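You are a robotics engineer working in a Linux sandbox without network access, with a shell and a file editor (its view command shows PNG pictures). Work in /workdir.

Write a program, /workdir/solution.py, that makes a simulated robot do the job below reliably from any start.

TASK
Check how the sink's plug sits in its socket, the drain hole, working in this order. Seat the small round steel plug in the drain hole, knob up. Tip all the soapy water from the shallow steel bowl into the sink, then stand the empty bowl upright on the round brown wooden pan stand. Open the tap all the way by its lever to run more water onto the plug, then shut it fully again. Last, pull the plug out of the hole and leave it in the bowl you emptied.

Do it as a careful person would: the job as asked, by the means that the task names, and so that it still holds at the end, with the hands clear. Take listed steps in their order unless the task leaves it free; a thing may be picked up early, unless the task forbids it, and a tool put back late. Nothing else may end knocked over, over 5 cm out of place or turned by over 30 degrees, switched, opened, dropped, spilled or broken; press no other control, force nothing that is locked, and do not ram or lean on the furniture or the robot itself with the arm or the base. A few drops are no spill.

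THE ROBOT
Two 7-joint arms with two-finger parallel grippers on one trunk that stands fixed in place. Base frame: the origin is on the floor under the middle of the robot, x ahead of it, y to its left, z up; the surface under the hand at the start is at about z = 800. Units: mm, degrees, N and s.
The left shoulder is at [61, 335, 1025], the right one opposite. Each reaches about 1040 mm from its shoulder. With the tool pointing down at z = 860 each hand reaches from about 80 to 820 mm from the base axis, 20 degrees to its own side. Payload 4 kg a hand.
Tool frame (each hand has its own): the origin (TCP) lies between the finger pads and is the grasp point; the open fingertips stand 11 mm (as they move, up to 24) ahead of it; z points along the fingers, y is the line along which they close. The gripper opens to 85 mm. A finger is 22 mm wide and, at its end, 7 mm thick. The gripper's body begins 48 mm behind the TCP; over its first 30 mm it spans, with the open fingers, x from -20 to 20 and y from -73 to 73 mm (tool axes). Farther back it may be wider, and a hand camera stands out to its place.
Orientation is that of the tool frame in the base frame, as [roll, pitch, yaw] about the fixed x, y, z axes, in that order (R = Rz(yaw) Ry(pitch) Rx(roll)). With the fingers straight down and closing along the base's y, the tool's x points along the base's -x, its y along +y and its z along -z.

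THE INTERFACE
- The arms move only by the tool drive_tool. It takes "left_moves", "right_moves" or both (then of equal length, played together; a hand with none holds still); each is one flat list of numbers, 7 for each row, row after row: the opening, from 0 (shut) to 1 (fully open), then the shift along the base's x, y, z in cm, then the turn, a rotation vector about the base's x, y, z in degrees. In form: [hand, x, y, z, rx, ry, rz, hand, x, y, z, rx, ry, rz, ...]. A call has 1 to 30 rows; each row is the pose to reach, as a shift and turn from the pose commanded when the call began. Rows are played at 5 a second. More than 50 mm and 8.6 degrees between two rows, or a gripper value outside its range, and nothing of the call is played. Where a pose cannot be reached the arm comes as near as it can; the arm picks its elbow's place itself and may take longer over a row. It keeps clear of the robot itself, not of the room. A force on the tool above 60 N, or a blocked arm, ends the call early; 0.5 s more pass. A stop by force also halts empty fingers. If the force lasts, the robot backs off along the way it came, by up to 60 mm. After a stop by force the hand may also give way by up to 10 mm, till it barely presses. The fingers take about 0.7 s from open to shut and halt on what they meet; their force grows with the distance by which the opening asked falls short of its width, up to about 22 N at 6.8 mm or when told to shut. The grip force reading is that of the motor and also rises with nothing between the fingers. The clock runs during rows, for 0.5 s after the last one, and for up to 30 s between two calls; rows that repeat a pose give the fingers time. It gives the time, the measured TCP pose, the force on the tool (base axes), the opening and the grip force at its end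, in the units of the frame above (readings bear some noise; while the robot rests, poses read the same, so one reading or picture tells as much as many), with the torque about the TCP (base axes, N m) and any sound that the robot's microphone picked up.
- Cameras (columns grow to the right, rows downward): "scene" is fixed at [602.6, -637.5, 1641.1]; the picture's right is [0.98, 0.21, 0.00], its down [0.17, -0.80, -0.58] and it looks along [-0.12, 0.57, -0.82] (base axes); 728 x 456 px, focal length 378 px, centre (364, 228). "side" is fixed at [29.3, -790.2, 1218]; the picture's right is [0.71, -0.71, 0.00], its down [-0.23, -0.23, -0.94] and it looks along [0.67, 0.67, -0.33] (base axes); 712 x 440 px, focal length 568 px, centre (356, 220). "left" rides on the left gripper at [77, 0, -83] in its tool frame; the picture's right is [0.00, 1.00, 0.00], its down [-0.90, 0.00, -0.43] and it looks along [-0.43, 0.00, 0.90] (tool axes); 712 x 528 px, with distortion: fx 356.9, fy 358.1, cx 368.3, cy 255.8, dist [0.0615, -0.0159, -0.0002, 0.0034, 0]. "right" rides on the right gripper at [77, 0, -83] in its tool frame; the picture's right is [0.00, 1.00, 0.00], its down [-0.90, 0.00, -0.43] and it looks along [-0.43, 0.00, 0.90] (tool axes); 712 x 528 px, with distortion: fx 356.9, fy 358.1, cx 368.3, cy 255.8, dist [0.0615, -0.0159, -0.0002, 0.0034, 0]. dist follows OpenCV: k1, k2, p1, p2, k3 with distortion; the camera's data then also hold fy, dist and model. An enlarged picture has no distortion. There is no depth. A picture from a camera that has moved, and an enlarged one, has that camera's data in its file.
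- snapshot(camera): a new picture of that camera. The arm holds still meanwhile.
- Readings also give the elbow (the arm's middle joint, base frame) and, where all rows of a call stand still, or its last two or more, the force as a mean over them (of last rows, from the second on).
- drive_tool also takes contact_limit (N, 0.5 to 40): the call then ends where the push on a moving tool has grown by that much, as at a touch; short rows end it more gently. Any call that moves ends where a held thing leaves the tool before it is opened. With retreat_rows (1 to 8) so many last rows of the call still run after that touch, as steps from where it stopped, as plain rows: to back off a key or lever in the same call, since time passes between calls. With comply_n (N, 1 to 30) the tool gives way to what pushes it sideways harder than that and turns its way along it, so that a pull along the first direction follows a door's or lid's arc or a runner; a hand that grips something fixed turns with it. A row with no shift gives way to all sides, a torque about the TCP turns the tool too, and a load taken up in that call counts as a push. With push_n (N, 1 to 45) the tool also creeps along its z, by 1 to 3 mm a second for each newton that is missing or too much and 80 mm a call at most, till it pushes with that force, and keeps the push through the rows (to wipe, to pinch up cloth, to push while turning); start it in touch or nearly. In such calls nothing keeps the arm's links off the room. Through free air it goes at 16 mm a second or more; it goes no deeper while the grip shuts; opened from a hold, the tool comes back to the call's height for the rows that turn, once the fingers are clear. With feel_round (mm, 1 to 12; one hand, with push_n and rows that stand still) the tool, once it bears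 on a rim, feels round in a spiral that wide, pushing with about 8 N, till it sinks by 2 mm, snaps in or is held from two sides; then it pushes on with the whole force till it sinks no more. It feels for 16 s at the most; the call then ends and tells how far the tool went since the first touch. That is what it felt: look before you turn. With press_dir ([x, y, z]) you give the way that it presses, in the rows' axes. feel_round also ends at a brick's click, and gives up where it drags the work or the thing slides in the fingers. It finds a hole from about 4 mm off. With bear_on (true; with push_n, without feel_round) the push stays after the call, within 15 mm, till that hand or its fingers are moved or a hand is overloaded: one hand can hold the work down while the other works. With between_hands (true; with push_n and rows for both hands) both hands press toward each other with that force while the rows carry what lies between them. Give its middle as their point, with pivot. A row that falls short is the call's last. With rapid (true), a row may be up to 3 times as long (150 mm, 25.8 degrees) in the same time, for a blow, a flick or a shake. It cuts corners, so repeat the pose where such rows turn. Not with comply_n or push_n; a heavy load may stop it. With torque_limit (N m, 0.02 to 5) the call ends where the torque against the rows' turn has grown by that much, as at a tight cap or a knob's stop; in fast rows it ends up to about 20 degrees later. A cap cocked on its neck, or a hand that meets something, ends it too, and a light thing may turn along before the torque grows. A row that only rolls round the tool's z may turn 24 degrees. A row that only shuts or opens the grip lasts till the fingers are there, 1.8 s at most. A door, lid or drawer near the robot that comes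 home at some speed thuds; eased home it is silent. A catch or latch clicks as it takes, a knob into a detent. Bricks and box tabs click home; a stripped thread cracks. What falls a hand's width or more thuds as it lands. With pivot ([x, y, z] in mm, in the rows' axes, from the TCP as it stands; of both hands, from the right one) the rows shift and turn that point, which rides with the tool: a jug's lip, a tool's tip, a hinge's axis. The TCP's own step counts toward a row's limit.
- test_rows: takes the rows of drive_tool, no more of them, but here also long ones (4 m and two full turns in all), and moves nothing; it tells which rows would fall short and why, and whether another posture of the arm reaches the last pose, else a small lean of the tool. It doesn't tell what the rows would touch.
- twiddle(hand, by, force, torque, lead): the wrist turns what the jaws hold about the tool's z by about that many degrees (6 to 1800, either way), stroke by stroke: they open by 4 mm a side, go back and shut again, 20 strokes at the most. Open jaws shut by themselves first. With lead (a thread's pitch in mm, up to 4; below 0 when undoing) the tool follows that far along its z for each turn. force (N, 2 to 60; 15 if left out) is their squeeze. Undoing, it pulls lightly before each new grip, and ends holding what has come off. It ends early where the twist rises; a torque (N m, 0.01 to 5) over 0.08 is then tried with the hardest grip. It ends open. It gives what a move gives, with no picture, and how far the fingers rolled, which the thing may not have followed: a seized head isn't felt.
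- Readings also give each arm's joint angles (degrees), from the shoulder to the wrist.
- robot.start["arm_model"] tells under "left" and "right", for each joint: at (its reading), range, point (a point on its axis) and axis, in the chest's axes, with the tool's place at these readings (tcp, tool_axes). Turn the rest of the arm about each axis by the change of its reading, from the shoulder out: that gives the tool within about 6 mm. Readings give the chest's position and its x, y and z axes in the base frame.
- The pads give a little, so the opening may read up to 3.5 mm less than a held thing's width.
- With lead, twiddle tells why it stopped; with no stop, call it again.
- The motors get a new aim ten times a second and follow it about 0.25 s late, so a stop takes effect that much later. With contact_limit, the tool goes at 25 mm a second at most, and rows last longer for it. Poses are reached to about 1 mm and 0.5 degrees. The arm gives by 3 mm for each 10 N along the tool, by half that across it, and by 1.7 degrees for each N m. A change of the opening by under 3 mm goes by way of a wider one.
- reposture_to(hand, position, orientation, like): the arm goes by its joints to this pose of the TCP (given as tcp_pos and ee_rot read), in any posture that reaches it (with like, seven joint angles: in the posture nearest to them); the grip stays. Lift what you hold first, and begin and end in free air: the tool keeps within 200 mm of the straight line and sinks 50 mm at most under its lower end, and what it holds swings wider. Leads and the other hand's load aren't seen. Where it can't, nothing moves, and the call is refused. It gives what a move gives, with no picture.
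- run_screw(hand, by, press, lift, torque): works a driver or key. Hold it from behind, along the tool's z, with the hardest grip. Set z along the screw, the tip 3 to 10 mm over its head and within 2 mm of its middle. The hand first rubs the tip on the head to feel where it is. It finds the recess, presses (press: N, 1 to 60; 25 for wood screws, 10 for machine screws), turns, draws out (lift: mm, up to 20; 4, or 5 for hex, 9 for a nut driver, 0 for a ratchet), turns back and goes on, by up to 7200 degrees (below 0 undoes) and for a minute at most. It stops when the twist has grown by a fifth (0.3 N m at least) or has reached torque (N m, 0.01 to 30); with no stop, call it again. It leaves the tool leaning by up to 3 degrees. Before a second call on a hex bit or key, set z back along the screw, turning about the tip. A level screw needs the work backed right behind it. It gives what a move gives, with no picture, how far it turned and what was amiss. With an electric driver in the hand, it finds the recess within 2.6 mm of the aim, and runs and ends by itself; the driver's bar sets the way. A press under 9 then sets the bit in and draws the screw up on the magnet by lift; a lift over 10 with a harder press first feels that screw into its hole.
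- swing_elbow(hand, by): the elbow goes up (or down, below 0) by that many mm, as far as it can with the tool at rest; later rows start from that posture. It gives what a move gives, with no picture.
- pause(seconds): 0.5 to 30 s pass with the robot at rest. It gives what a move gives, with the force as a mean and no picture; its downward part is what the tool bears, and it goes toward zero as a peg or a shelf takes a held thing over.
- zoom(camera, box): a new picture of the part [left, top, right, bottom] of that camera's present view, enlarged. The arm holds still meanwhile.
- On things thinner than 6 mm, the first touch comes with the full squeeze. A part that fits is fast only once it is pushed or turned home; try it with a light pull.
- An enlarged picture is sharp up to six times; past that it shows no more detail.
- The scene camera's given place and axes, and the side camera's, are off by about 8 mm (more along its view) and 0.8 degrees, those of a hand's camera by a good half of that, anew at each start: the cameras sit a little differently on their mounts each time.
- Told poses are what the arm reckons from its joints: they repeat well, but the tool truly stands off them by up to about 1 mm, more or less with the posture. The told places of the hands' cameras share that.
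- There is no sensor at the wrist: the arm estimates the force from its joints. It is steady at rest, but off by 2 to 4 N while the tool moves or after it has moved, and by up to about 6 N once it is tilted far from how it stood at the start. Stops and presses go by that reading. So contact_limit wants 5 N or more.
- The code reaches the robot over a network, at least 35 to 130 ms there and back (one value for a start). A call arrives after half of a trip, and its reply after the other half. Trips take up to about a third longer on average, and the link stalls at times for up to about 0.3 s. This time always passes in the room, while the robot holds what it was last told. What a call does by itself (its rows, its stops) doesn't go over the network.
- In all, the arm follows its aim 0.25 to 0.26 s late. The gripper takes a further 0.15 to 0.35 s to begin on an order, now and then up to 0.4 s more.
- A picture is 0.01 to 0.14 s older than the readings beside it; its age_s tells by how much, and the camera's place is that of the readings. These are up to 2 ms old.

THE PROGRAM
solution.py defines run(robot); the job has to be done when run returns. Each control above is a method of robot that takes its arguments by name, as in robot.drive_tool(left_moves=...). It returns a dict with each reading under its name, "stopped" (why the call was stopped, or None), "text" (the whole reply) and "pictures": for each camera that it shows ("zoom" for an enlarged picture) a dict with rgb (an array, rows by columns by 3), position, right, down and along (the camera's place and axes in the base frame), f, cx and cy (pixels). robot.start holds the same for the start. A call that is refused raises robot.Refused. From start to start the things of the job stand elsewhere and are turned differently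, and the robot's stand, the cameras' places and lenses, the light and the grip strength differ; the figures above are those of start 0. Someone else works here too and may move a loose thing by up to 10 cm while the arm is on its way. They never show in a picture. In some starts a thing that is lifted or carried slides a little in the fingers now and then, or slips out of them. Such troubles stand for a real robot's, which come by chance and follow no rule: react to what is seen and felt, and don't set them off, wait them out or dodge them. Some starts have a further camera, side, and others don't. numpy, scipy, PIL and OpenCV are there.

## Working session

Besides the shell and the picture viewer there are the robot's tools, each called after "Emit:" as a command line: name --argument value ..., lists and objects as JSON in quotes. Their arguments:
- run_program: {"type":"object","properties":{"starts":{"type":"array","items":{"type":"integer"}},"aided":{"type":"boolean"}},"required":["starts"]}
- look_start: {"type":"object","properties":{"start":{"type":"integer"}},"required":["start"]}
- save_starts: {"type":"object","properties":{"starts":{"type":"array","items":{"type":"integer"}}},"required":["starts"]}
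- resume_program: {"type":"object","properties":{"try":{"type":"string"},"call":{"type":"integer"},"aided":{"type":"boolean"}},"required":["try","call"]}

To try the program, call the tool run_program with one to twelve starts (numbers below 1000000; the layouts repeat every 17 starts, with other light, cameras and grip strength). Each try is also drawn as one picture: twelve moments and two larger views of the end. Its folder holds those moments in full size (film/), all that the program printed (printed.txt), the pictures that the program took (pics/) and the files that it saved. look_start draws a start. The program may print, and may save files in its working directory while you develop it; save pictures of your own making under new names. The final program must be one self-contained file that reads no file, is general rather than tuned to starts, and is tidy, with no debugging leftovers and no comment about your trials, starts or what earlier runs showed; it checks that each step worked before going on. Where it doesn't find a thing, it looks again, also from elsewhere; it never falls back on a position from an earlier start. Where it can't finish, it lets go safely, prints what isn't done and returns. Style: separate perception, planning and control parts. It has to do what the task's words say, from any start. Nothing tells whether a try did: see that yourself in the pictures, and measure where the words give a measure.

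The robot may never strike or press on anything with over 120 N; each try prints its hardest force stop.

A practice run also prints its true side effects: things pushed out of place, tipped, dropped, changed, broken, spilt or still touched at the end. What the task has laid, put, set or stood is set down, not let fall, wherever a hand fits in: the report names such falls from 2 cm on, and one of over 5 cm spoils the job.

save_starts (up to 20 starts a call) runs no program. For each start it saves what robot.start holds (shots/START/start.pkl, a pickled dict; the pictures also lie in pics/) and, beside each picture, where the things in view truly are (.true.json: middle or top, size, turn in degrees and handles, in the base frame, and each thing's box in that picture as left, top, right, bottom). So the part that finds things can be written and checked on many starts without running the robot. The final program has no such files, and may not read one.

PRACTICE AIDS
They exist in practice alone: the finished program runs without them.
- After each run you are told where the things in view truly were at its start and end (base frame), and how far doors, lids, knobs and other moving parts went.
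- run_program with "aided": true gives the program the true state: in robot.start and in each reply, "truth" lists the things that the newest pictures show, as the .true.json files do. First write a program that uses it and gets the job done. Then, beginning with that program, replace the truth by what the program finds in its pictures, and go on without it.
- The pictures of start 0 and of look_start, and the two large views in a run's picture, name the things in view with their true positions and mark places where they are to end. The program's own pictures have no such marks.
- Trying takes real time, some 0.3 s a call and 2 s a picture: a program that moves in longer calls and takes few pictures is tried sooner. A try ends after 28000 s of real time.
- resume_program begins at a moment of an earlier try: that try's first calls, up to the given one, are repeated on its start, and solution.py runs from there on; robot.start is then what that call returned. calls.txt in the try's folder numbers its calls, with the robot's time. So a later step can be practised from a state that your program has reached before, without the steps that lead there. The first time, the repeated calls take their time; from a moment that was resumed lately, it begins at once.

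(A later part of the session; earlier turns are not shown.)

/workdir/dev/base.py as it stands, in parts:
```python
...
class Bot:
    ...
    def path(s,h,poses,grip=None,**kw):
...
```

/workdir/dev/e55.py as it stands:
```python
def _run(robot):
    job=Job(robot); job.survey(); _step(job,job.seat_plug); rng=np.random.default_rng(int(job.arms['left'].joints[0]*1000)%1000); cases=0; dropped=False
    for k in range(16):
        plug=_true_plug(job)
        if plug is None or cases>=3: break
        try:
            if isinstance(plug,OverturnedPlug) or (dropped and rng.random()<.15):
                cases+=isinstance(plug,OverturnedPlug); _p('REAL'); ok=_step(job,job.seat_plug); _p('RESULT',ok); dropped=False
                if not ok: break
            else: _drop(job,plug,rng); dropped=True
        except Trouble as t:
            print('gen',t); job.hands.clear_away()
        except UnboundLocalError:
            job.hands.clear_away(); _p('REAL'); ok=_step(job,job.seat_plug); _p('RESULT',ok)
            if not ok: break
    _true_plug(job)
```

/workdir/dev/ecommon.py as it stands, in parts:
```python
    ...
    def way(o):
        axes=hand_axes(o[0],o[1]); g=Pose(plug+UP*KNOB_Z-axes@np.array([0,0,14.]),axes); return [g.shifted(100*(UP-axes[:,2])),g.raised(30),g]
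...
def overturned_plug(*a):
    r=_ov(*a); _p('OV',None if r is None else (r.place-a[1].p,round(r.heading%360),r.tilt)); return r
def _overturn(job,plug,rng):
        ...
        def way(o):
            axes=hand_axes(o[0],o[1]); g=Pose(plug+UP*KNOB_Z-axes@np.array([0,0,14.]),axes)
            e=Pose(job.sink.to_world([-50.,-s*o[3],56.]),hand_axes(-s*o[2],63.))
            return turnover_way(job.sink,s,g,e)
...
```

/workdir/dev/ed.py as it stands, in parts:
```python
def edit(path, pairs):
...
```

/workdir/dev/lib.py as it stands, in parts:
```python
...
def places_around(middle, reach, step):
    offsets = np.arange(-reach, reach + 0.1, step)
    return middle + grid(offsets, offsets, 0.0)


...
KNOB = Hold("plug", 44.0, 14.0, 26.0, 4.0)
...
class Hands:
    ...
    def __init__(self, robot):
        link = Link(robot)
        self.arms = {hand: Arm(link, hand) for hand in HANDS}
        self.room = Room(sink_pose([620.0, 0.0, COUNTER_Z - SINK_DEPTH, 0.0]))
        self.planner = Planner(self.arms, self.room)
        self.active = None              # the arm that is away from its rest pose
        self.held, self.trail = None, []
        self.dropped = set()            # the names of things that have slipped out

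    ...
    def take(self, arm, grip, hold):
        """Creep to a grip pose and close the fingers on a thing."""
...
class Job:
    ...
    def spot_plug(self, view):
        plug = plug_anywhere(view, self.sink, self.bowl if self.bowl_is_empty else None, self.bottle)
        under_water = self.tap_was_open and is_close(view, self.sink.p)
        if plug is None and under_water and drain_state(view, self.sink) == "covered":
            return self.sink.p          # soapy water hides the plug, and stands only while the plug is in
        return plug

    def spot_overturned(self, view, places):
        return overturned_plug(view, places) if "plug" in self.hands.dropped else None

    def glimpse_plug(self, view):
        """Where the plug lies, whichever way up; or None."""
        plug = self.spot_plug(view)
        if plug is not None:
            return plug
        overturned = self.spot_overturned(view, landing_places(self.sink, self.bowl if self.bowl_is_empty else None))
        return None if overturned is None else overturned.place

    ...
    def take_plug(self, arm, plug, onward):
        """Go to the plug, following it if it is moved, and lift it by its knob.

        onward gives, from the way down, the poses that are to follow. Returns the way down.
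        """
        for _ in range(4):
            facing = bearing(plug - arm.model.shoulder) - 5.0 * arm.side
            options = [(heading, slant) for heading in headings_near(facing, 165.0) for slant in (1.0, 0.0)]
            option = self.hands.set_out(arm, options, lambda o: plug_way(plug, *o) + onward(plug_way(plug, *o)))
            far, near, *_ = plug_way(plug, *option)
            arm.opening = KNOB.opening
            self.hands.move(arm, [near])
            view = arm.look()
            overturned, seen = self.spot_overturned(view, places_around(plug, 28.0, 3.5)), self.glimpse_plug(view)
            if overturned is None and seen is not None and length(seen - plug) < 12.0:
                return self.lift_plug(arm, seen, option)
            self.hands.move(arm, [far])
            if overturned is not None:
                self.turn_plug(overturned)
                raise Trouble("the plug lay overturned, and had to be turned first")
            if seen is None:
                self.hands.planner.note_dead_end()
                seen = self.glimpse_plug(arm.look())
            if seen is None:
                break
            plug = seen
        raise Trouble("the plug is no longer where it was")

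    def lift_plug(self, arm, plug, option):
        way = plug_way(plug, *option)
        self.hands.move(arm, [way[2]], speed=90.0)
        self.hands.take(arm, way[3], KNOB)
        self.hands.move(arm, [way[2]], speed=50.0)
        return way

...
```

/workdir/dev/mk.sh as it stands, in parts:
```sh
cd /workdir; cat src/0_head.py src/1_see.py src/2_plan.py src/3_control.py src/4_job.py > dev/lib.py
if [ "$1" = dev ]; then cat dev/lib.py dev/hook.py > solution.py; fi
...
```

```bash
cd /workdir; python - <<'EOF'
import sys; sys.path.insert(0,'dev')
from ed import edit
edit('4_job.py',[
("places_around(plug, 28.0, 3.5)), self.glimpse_plug(view)","places_around(plug, 28.0, 3.5)), self.spot_plug(view)"),
("""        self.hands.take(arm, way[3], KNOB)
""","""        self.hands.take(arm, way[3], KNOB)
        self.hands.dropped.discard(KNOB.name)
"""),
('''if "plug" in self.hands.dropped else None''','''if KNOB.name in self.hands.dropped else None'''),
("# the names of things that have slipped out","# things that have slipped out, and may lie any way up"),
])
EOF
sed -i 's/r.place-a\[1\].p,/r.place,/' dev/ecommon.py
sed -i 's/cases>=3/cases>=2/; s/rng.random()<.15/rng.random()<.1/' dev/e55.py
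sh dev/mk.sh; cat dev/lib.py dev/hook.py dev/ecommon.py dev/e55.py > solution.py; python -c "import ast;ast.parse(open('solution.py').read())"
```

```text
(no output)
```

Emit:
run_program --starts '[10,15,11,17,20,23]' --aided true

```text
start 10: the program ran to its end; ended at 811 s after 406 calls; force stops 0; side effects: sink sink drain1 plug was dropped, not set down; picture: runs/053_start10/film.png
truly, at the start (base frame, mm): plug middle [648.0, 378.0, 813.0], turned 135.0 degrees; kitchen sink plug hole top [623.0, 0.0, 630.0], turned -90.0 degrees; steel bowl of soapy water middle [467.0, -398.0, 829.0], turned 10.0 degrees; sink bowl middle [594.0, 0.0, 642.0], turned -90.0 degrees; wooden pan stand middle [706.0, -400.0, 807.0], turned -11.0 degrees; tap lever middle [828.0, -60.0, 872.0], turned to 0.0 degrees (shut 0.0, open 40.0); tap spout middle [750.0, 0.0, 1072.0], turned to 0.0 degrees (shut 0.0, open 60.0)
truly, at the end (base frame, mm): plug middle [624.0, -1.0, 643.0], turned 8.0 degrees; kitchen sink plug hole top [623.0, 0.0, 630.0], turned -90.0 degrees; steel bowl of soapy water middle [467.0, -398.0, 829.0], turned 10.0 degrees; sink bowl middle [594.0, 0.0, 642.0], turned -90.0 degrees; wooden pan stand middle [706.0, -400.0, 807.0], turned -11.0 degrees; tap lever middle [828.0, -60.0, 872.0], turned to 0.0 degrees (shut 0.0, open 40.0); tap spout middle [750.0, 0.0, 1072.0], turned to 0.0 degrees (shut 0.0, open 60.0); washing-up liquid middle [829.0, 390.0, 912.0], turned -90.0 degrees
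truly, parts that move: tap lever turns from 0 (shut) to 40 (open) degrees: 0 at the start, 0 to 0 on the way, 0 at the end; tap spout turns from 0 (shut) to 60 (open) degrees: 0 at the start, 0 to 0 on the way, 0 at the end; left sink cupboard door turns from 0 (shut) to 94 (open) degrees: 0 at the start, 0 to 0 on the way, 0 at the end; right sink cupboard door turns from 0 (shut) to 94 (open) degrees: 0 at the start, 0 to 0 on the way, 0 at the end; dial turns from 0 (shut) to 355 (open) degrees: 0 at the start, 0 to 0 on the way, 0 at the end
gen the arm has no safe way there
gen the arm has no safe way there

start 15: the program ran to its end; ended at 1009 s after 475 calls; force stops 0; side effects: sink sink drain1 plug was dropped, not set down; picture: runs/053_start15/film.png
truly, at the start (base frame, mm): plug middle [525.0, 388.0, 813.0], turned 56.0 degrees; kitchen sink plug hole top [673.0, 0.0, 630.0], turned -90.0 degrees; steel bowl of soapy water middle [438.0, -353.0, 829.0], turned 44.0 degrees; sink bowl middle [644.0, 0.0, 642.0], turned -90.0 degrees; wooden pan stand middle [682.0, -381.0, 807.0], turned -146.0 degrees; tap lever middle [878.0, -60.0, 872.0], turned to 0.0 degrees (shut 0.0, open 40.0); tap spout middle [800.0, 0.0, 1072.0], turned to 0.0 degrees (shut 0.0, open 60.0); kitchen scale middle [520.0, -630.0, 809.0], turned -90.0 degrees
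truly, at the end (base frame, mm): plug middle [674.0, 0.0, 643.0], turned -12.0 degrees; kitchen sink plug hole top [673.0, 0.0, 630.0], turned -90.0 degrees; steel bowl of soapy water middle [438.0, -353.0, 829.0], turned 44.0 degrees; sink bowl middle [644.0, 0.0, 642.0], turned -90.0 degrees; wooden pan stand middle [682.0, -381.0, 807.0], turned -146.0 degrees; tap lever middle [878.0, -60.0, 872.0], turned to 0.0 degrees (shut 0.0, open 40.0); tap spout middle [800.0, 0.0, 1072.0], turned to 0.0 degrees (shut 0.0, open 60.0); washing-up liquid middle [830.0, 434.0, 912.0], turned -90.0 degrees
truly, parts that move: tap lever turns from 0 (shut) to 40 (open) degrees: 0 at the start, 0 to 0 on the way, 0 at the end; tap spout turns from 0 (shut) to 60 (open) degrees: 0 at the start, 0 to 0 on the way, 0 at the end; left sink cupboard door turns from 0 (shut) to 94 (open) degrees: 0 at the start, 0 to 0 on the way, 0 at the end; right sink cupboard door turns from 0 (shut) to 94 (open) degrees: 0 at the start, 0 to 0 on the way, 0 at the end
the arm has no safe way there
the plug lay overturned, and had to be turned first
the plug lay overturned, and had to be turned first
gen the arm has no safe way there
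gen the arm has no safe way there
the plug lay overturned, and had to be turned first
the plug lay overturned, and had to be turned first

start 11: the program ran to its end; ended at 1244 s after 568 calls; force stops 0; side effects: sink sink drain1 plug was dropped, not set down; picture: runs/053_start11/film.png
truly, at the start (base frame, mm): plug middle [587.0, 414.0, 813.0], turned -164.0 degrees; kitchen sink plug hole top [573.0, 0.0, 630.0], turned -90.0 degrees; steel bowl of soapy water middle [389.0, -348.0, 829.0], turned 68.0 degrees; sink bowl middle [544.0, 0.0, 642.0], turned -90.0 degrees; wooden pan stand middle [686.0, -397.0, 807.0], turned 82.0 degrees; tap lever middle [778.0, -60.0, 872.0], turned to 0.0 degrees (shut 0.0, open 40.0); tap spout middle [700.0, 0.0, 1072.0], turned to 0.0 degrees (shut 0.0, open 60.0); kitchen scale middle [420.0, -630.0, 809.0], turned -90.0 degrees; sponge middle [625.0, -610.0, 816.0]
truly, at the end (base frame, mm): plug middle [573.0, 0.0, 643.0], turned 142.0 degrees; kitchen sink plug hole top [573.0, 0.0, 630.0], turned -90.0 degrees; steel bowl of soapy water middle [389.0, -348.0, 829.0], turned 68.0 degrees; sink bowl middle [544.0, 0.0, 642.0], turned -90.0 degrees; wooden pan stand middle [686.0, -397.0, 807.0], turned 82.0 degrees; tap lever middle [778.0, -60.0, 872.0], turned to 0.0 degrees (shut 0.0, open 40.0); tap spout middle [700.0, 0.0, 1072.0], turned to 0.0 degrees (shut 0.0, open 60.0); washing-up liquid middle [821.0, 390.0, 912.0], turned -90.0 degrees
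truly, parts that move: tap lever turns from 0 (shut) to 40 (open) degrees: 0 at the start, 0 to 0 on the way, 0 at the end; tap spout turns from 0 (shut) to 60 (open) degrees: 0 at the start, 0 to 0 on the way, 0 at the end; dial turns from 0 (shut) to 355 (open) degrees: 0 at the start, 0 to 0 on the way, 0 at the end
gen the arm has no safe way there
the plug lay overturned, and had to be turned first
the plug lay overturned, and had to be turned first
the plug lay overturned, and had to be turned first
solution.py:1252: UserWarning: Gimbal lock detected. Setting third angle to zero since it is not possible to uniquely determine all angles.
  stopped = arm.swing(start, joints)
gen the arm has no safe way there
the plug lay overturned, and had to be turned first
the plug lay overturned, and had to be turned first
the plug lay overturned, and had to be turned first

start 17: the program ran to its end; ended at 2724 s after 1158 calls; force stops 0; side effects: sink sink drain1 plug tipped; sink sink drain1 plug was dropped, not set down; picture: runs/053_start17/film.png
truly, at the start (base frame, mm): plug middle [605.0, 317.0, 813.0], turned -126.0 degrees; kitchen sink plug hole top [623.0, 0.0, 630.0], turned -90.0 degrees; steel bowl of soapy water middle [480.0, -390.0, 829.0], turned 43.0 degrees; sink bowl middle [595.0, 0.0, 642.0], turned -90.0 degrees; wooden pan stand middle [739.0, -367.0, 807.0], turned 80.0 degrees; tap lever middle [828.0, -60.0, 872.0], turned to 0.0 degrees (shut 0.0, open 40.0); tap spout middle [750.0, 0.0, 1072.0], turned to 0.0 degrees (shut 0.0, open 60.0)
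truly, at the end (base frame, mm): plug middle [590.0, 74.0, 663.0], turned -154.0 degrees; kitchen sink plug hole top [623.0, 0.0, 630.0], turned -90.0 degrees; steel bowl of soapy water middle [480.0, -390.0, 829.0], turned 43.0 degrees; sink bowl middle [595.0, 0.0, 642.0], turned -90.0 degrees; wooden pan stand middle [739.0, -367.0, 807.0], turned 80.0 degrees; tap lever middle [828.0, -60.0, 872.0], turned to 0.0 degrees (shut 0.0, open 40.0); tap spout middle [750.0, 0.0, 1072.0], turned to 0.0 degrees (shut 0.0, open 60.0); washing-up liquid middle [875.0, 390.0, 912.0], turned -90.0 degrees
truly, parts that move: tap lever turns from 0 (shut) to 40 (open) degrees: 0 at the start, 0 to 0 on the way, 0 at the end; tap spout turns from 0 (shut) to 60 (open) degrees: 0 at the start, 0 to 0 on the way, 0 at the end; left sink cupboard door turns from 0 (shut) to 94 (open) degrees: 0 at the start, 0 to 0 on the way, 0 at the end; right sink cupboard door turns from 0 (shut) to 94 (open) degrees: 0 at the start, 0 to 0 on the way, 0 at the end; dial turns from 0 (shut) to 355 (open) degrees: 0 at the start, 0 to 0 on the way, 0 at the end; kitchen scale tare button slides from 0 (shut) to 2 (open) mm: -0 at the start, -0 to -0 on the way, -0 at the end
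the fingers missed the plug
the plug lay overturned, and had to be turned first
the plug lay overturned, and had to be turned first
the fingers missed the plug
gen the arm has no safe way there
gen the arm has no safe way there
the plug is nowhere to be seen
the plug is nowhere to be seen
the plug is no longer where it was
the plug is no longer where it was
the plug is no longer where it was
the plug is no longer where it was
the plug is no longer where it was
the plug is no longer where it was
the plug is no longer where it was
the plug is no longer where it was

start 20: the program crashed; ended at 459 s after 216 calls; force stops 0; side effects: sink sink drain1 plug was dropped, not set down; picture: runs/053_start20/film.png
truly, at the start (base frame, mm): plug middle [461.0, 455.0, 813.0], turned 117.0 degrees; kitchen sink plug hole top [723.0, 0.0, 630.0], turned -90.0 degrees; steel bowl of soapy water middle [486.0, -415.0, 829.0], turned 95.0 degrees; sink bowl middle [694.0, 0.0, 642.0], turned -90.0 degrees; wooden pan stand middle [704.0, -412.0, 807.0], turned -126.0 degrees; tap lever middle [928.0, -60.0, 872.0], turned to 0.0 degrees (shut 0.0, open 40.0)
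truly, at the end (base frame, mm): plug middle [803.0, -171.0, 643.0], turned -143.0 degrees; kitchen sink plug hole top [723.0, 0.0, 630.0], turned -90.0 degrees; steel bowl of soapy water middle [486.0, -415.0, 829.0], turned 95.0 degrees; sink bowl middle [694.0, 0.0, 642.0], turned -90.0 degrees; wooden pan stand middle [704.0, -412.0, 807.0], turned -126.0 degrees; tap lever middle [928.0, -60.0, 872.0], turned to 0.0 degrees (shut 0.0, open 40.0); tap spout middle [850.0, 0.0, 1072.0], turned to 0.0 degrees (shut 0.0, open 60.0); washing-up liquid middle [825.0, 390.0, 912.0], turned -90.0 degrees
truly, parts that move: tap lever turns from 0 (shut) to 40 (open) degrees: 0 at the start, 0 to 0 on the way, 0 at the end; tap spout turns from 0 (shut) to 60 (open) degrees: 0 at the start, 0 to 0 on the way, 0 at the end
~~^^^^^^^^^^^^^^^^^^^^^^^^^^^^^^^^^^^^^^^^^^^^^^^^^^^^^^^^^^^^^^^
                      lambda option: self.rate(arm, way_of(option), ignore))
                      ^^^^^^^^^^^^^^^^^^^^^^^^^^^^^^^^^^^^^^^^^^^^^^^^^^^^^^
  File "solution.py", line 1056, in _best
    raise Trouble("the arm has no safe way there")
<run_path>.Trouble: the arm has no safe way there

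During handling of the above exception, another exception occurred:

Traceback (most recent call last):
  File "solution.py", line 1857, in run
    try: _run(robot)
         ~~~~^^^^^^^
  File "solution.py", line 1985, in _run
    print('gen',t); job.hands.clear_away()
                    ~~~~~~~~~~~~~~~~~~~~^^
  File "solution.py", line 1350, in clear_away
    self.back_off(arm)
    ~~~~~~~~~~~~~^^^^^
  File "solution.py", line 1297, in back_off
    self.move_by_best(arm, np.roll(range(len(ways)), -attempt), lambda k: [pose.shifted(ways[k])], 1,
    ~~~~~~~~~~~~~~~~~^^^^^^^^^^^^^^^^^^^^^^^^^^^^^^^^^^^^^^^^^^^^^^^^^^^^^^^^^^^^^^^^^^^^^^^^^^^^^^^^
  File "solution.py", line 1245, in move_by_best
    option = self.choose(arm, options, way_of, ignore)
  File "solution.py", line 1238, in choose
    return self.planner.choose(arm, options, way_of, ignore)
           ~~~~~~~~~~~~~~~~~~~^^^^^^^^^^^^^^^^^^^^^^^^^^^^^^
  File "solution.py", line 1850, in g
    t=time.process_time(); r=f(self,*a,**k); (cls is Planner and name!='choose' and isinstance(r[0],Pose)) or _p(name,_who(),str((r[0],r[2]) if name=='choose_with_posture' else r).replace('np.float64','').replace('array',''),f'cpu {time.process_time()-t:.1f}' if cls is Planner else ''); return r
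                             ~^^^^^^^^^^^^^
  File "solution.py", line 1021, in choose
    return self._best([(0.5 * rank, option) for rank, option in enumerate(options)],
           ~~~~~~~~~~^^^^^^^^^^^^^^^^^^^^^^^^^^^^^^^^^^^^^^^^^^^^^^^^^^^^^^^^^^^^^^^
  File "solution.py", line 1056, in _best
    raise Trouble("the arm has no safe way there")
<run_path>.Trouble: the arm has no safe way there

start 23: the program ran to its end; ended at 702 s after 341 calls; force stops 0; side effects: none; picture: runs/053_start23/film.png
truly, at the start (base frame, mm): plug middle [458.0, 310.0, 813.0], turned -171.0 degrees; kitchen sink plug hole top [673.0, 0.0, 630.0], turned -90.0 degrees; steel bowl of soapy water middle [450.0, -392.0, 829.0], turned 113.0 degrees; sink bowl middle [644.0, 0.0, 642.0], turned -90.0 degrees; wooden pan stand middle [808.0, -373.0, 807.0], turned -71.0 degrees; tap lever middle [878.0, -60.0, 872.0], turned to 0.0 degrees (shut 0.0, open 40.0); tap spout middle [800.0, 0.0, 1072.0], turned to 0.0 degrees (shut 0.0, open 60.0)
truly, at the end (base frame, mm): plug middle [672.0, 0.0, 643.0], turned -25.0 degrees; kitchen sink plug hole top [673.0, 0.0, 630.0], turned -90.0 degrees; steel bowl of soapy water middle [450.0, -392.0, 829.0], turned 113.0 degrees; sink bowl middle [644.0, 0.0, 642.0], turned -90.0 degrees; wooden pan stand middle [808.0, -373.0, 807.0], turned -71.0 degrees; tap lever middle [878.0, -60.0, 872.0], turned to 0.0 degrees (shut 0.0, open 40.0); washing-up liquid middle [758.0, 390.0, 912.0], turned -90.0 degrees; tap spout middle [800.0, 0.0, 1072.0], turned to 0.0 degrees (shut 0.0, open 60.0)
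truly, parts that move: tap lever turns from 0 (shut) to 40 (open) degrees: 0 at the start, 0 to 0 on the way, 0 at the end; tap spout turns from 0 (shut) to 60 (open) degrees: 0 at the start, 0 to 0 on the way, 0 at the end; left sink cupboard door turns from 0 (shut) to 94 (open) degrees: 0 at the start, 0 to 0 on the way, 0 at the end; right sink cupboard door turns from 0 (shut) to 94 (open) degrees: 0 at the start, 0 to 0 on the way, 0 at the end
the plug lay overturned, and had to be turned first
the plug lay overturned, and had to be turned first
the plug lay overturned, and had to be turned first
the plug lay overturned, and had to be turned first
the fingers missed the plug
```

```bash
cd /workdir; for s in 10 15 11 17 23; do echo "== $s"; grep -E 'TRUTH|!!|TAKE plug 72|REAL|RESULT' runs/053_start$s/out.txt | awk '/REAL/{on=1; print prev} on{print} /RESULT/{on=0} {prev=$0}' | grep -v REAL | cut -c1-110 | sed 's/array//' | head -34; done; echo == 20; tail -30 runs/053_start20/out.txt | grep -v '^ ' | cut -c1-200; grep -E "TRUTH|TAKE|!!" runs/053_start20/out.txt | tail -6 | cut -c1-160
```

```text
== 10
[740] TRUTH [-29.1 169.   11.7] tilt 0 az 0
[810] RESULT True
== 15
[292] TRUTH [-113.  -198.2   15.9] tilt 140 az -72
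[314] !! the arm has no safe way there
[322] TRUTH [-113.  -198.2   15.9] tilt 140 az -72
[404] TAKE plug 72.0 right 66.9 [-0.5 -0.2 -0. ]
[412] !! the plug lay overturned, and had to be turned first
[421] TRUTH [-88.  -54.2  15.9] tilt 140 az -68
[479] TAKE plug 72.0 right 65.6 [-0.3 -0.6  0.4]
[493] !! the plug lay overturned, and had to be turned first
[510] TRUTH [-54.  134.8  11.9] tilt 0 az 0
[574] RESULT True
[728] TRUTH [-120.  -102.2   15.9] tilt 139 az 117
[830] TAKE plug 72.0 right 67.2 [ 0.5  0.3 -0.1]
[837] !! the plug lay overturned, and had to be turned first
[845] TRUTH [-86.  -38.2  15.9] tilt 139 az 68
[912] TAKE plug 72.0 left 66.4 [-0.2  0.3  0.2]
[927] !! the plug lay overturned, and had to be turned first
[943] TRUTH [ -50.  -136.2   11.9] tilt 0 az 0
[1009] RESULT True
== 11
[350] TRUTH [-109.   -44.    14.9] tilt 139 az 0
[428] TAKE plug 72.0 right 64.8 [0.2 0.1 0.4]
[440] !! the plug lay overturned, and had to be turned first
[448] TRUTH [-92.  -52.   14.9] tilt 139 az 149
[526] TAKE plug 72.0 right 66.0 [ 0.4 -0.3  0. ]
[539] !! the plug lay overturned, and had to be turned first
[546] TRUTH [-88.  -54.   14.9] tilt 139 az -68
[614] TAKE plug 72.0 right 66.0 [0.3 0.  0.3]
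[628] !! the plug lay overturned, and had to be turned first
[641] TRUTH [-51.  131.   10.9] tilt 0 az 0
[720] RESULT True
[877] TRUTH [ -8.  -91.   10.9] tilt 180 az 0
[952] TAKE plug 72.0 right 66.8 [0.1 0.  0.5]
[962] !! the plug lay overturned, and had to be turned first
[971] TRUTH [-85.  -60.   10.9] tilt 180 az 0
[1045] TAKE plug 72.0 right 66.8 [ 0.7 -0.4  0.2]
[1056] !! the plug lay overturned, and had to be turned first
[1066] TRUTH [-90.  -57.   14.9] tilt 140 az -68
[1138] TAKE plug 72.0 right 67.6 [-0.5  0.7  0.2]
[1153] !! the plug lay overturned, and had to be turned first
[1166] TRUTH [-51.  129.   10.9] tilt 0 az 0
[1244] RESULT True
== 17
[235] TRUTH [ 40.3 154.8  16.4] tilt 140 az -171
[312] TAKE plug 72.0 left 85.1 [-0.5 -0.  -0.2]
[312] !! the fingers missed the plug
[322] TRUTH [ 36.3 151.8  16.4] tilt 140 az 135
[398] TAKE plug 72.0 left 67.2 [-0.3 -0.   0.4]
[408] !! the plug lay overturned, and had to be turned first
[418] TRUTH [-88.7  52.8  16.4] tilt 140 az 51
[467] TAKE plug 72.0 left 67.2 [ 0.2 -0.3  0.6]
[481] !! the plug lay overturned, and had to be turned first
[500] TRUTH [ -52.7 -134.2   12.4] tilt 0 az 0
[542] !! the fingers missed the plug
[558] TRUTH [  26.3 -123.2   12.4] tilt 0 az 0
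[626] RESULT True
[756] TRUTH [-98.7 -44.2  12.4] tilt 0 az 0
[836] RESULT True
[999] TRUTH [-32.7  74.8  32.4] tilt 90 az 114
[1148] !! the plug is nowhere to be seen
[1160] TRUTH [-32.7  74.8  32.4] tilt 90 az 114
[1308] !! the plug is nowhere to be seen
[1321] TRUTH [-32.7  74.8  32.4] tilt 90 az 114
[1482] !! the plug is no longer where it was
[1500] TRUTH [-32.7  74.8  32.4] tilt 90 az 114
[1661] !! the plug is no longer where it was
[1678] TRUTH [-32.7  74.8  32.4] tilt 90 az 114
[1838] !! the plug is no longer where it was
[1855] TRUTH [-32.7  74.8  32.4] tilt 90 az 114
[2013] !! the plug is no longer where it was
[2028] TRUTH [-32.7  74.8  32.4] tilt 90 az 114
[2183] !! the plug is no longer where it was
[2196] TRUTH [-32.7  74.8  32.4] tilt 90 az 114
[2355] !! the plug is no longer where it was
[2372] TRUTH [-32.7  74.8  32.4] tilt 90 az 114
[2533] !! the plug is no longer where it was
[2551] TRUTH [-32.7  74.8  32.4] tilt 90 az 114
== 23
[168] TRUTH [-12.3  41.4  11.8] tilt 180 az 0
[212] TAKE plug 72.0 left 65.6 [-0.6 -0.4  0.2]
[221] !! the plug lay overturned, and had to be turned first
[228] TRUTH [-87.3  54.4  15.8] tilt 139 az 68
[272] TAKE plug 72.0 left 66.4 [0.2 0.2 1. ]
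[286] !! the plug lay overturned, and had to be turned first
[299] TRUTH [ -52.3 -132.6   11.8] tilt 0 az 0
[363] RESULT True
[420] TRUTH [-72.3 167.4  11.8] tilt 180 az 0
[488] TAKE plug 72.0 left 67.5 [-0.5  0.1  0. ]
[499] !! the plug lay overturned, and had to be turned first
[509] TRUTH [-88.3  56.4  15.8] tilt 140 az 68
[553] TAKE plug 72.0 left 67.5 [ 0.4  0.4 -0.3]
[568] !! the plug lay overturned, and had to be turned first
[584] TRUTH [ -51.3 -134.6   11.8] tilt 0 az 0
[624] !! the fingers missed the plug
[640] TRUTH [-91.3 -46.6  11.8] tilt 0 az 0
[702] RESULT True
== 20
<run_path>.Trouble: the arm has no safe way there

[371] TRUTH [ 0.1 -0.5 11.5] tilt 0 az 0
[389] TAKE plug 26.0 right 19.9 [-0.2 -0.2 -0.2]
[430] TRUTH [-138.9  178.5   11.5] tilt 0 az 0
[443] TAKE plug 26.0 left 20.4 [0.1 0.3 0. ]
[459] !! gen the arm has no safe way there
[459] !! CRASH Traceback (most recent call last):
```

View /workdir/runs/053_start17/film.png

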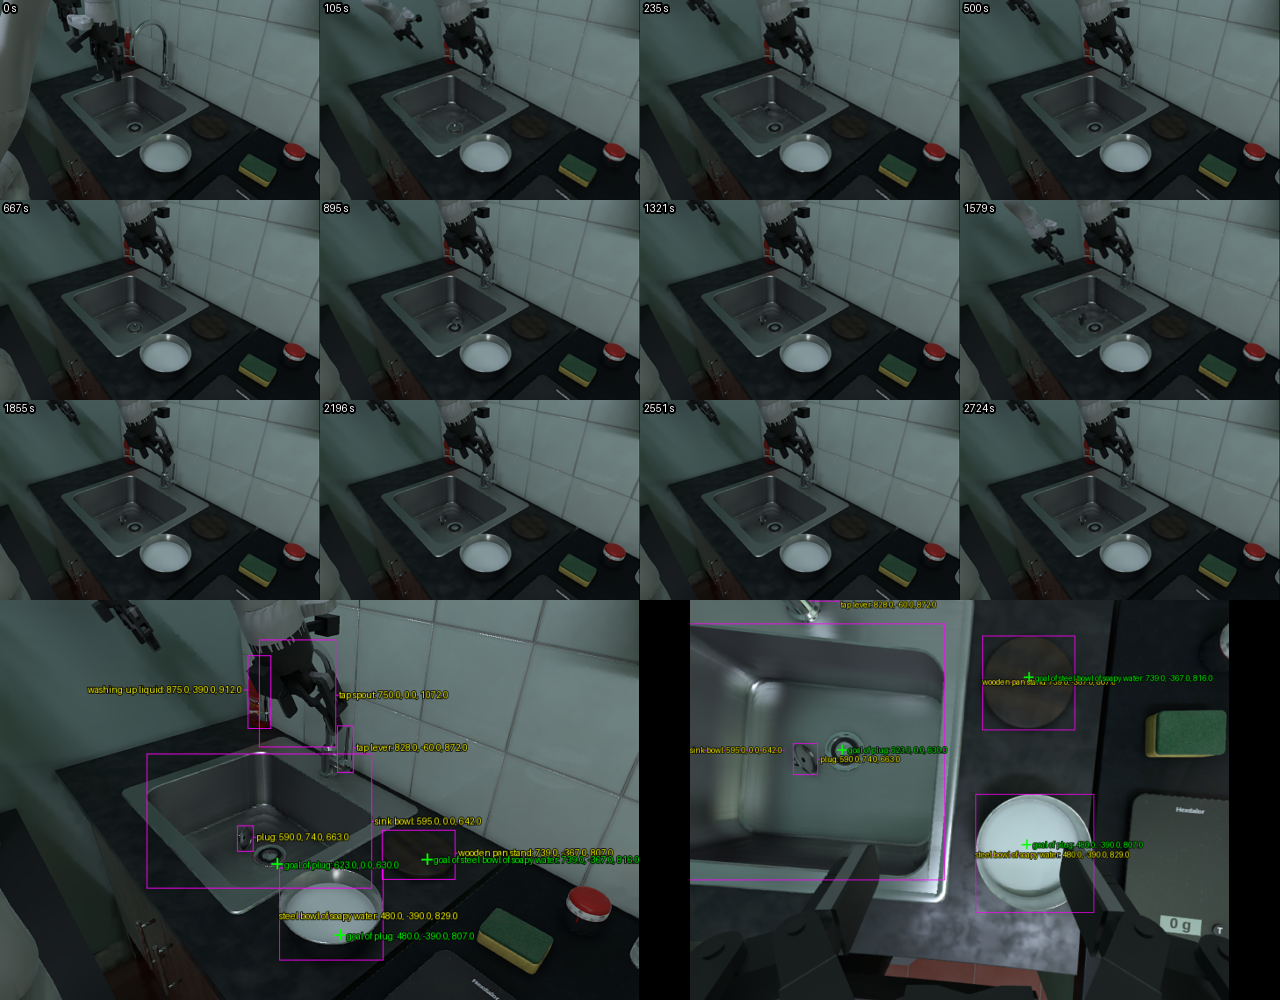

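```bash
cd /workdir; ls; ls dev | head -80; wc -l src/*.py; cat dev/mk.sh
```

```text
dev
out.txt
pics
runs
shots
solution.py
src
start0
view
aided_job.py
base.py
cal.pkl
common.py
cover.py
cover.txt
e1.py
e10.py
e11.py
e2.py
e3.py
e30.py
e31.py
e4.py
e40.py
e41.py
e5.py
e50.py
e51.py
e52.py
e53.py
e54.py
e55.py
e6.py
e7.py
e8.py
e9.py
ecommon.py
ed.py
emodel.py
fake.py
fitw.py
fitw2.py
fitw3.py
fitw4.py
fitw5.py
hook.py
lg.py
lib.py
lint.py
mk.sh
mk_model.py
model80.py
o.sh
ovlib.py
ovlib2.py
ovruns.txt
ovset.py
probe.py
rim.pkl
rnd.py
rnd2.py
s10.py
solution_042.py
src_021
src_022
src_031
src_042
t.py
t_bot.py
t_cl.py
t_dev.py
t_dr.py
t_dr2.py
t_fetch.py
t_find.py
t_held.py
t_lean.py
t_lean2.py
t_lean3.py
t_lean4.py
t_lean5.py
t_lean6.py
t_ov0.py
t_ov1.py
t_ov10.py
t_ov11.py
t_ov12.py
t_ov13.py
t_ov14.py
  107 src/0_head.py
  536 src/1_see.py
  419 src/2_plan.py
  114 src/3_control.py
  638 src/4_job.py
 1814 total
cd /workdir; cat src/0_head.py src/1_see.py src/2_plan.py src/3_control.py src/4_job.py > dev/lib.py
if [ "$1" = dev ]; then cat dev/lib.py dev/hook.py > solution.py; fi
if [ "$1" = final ]; then cp dev/lib.py solution.py; fi
```

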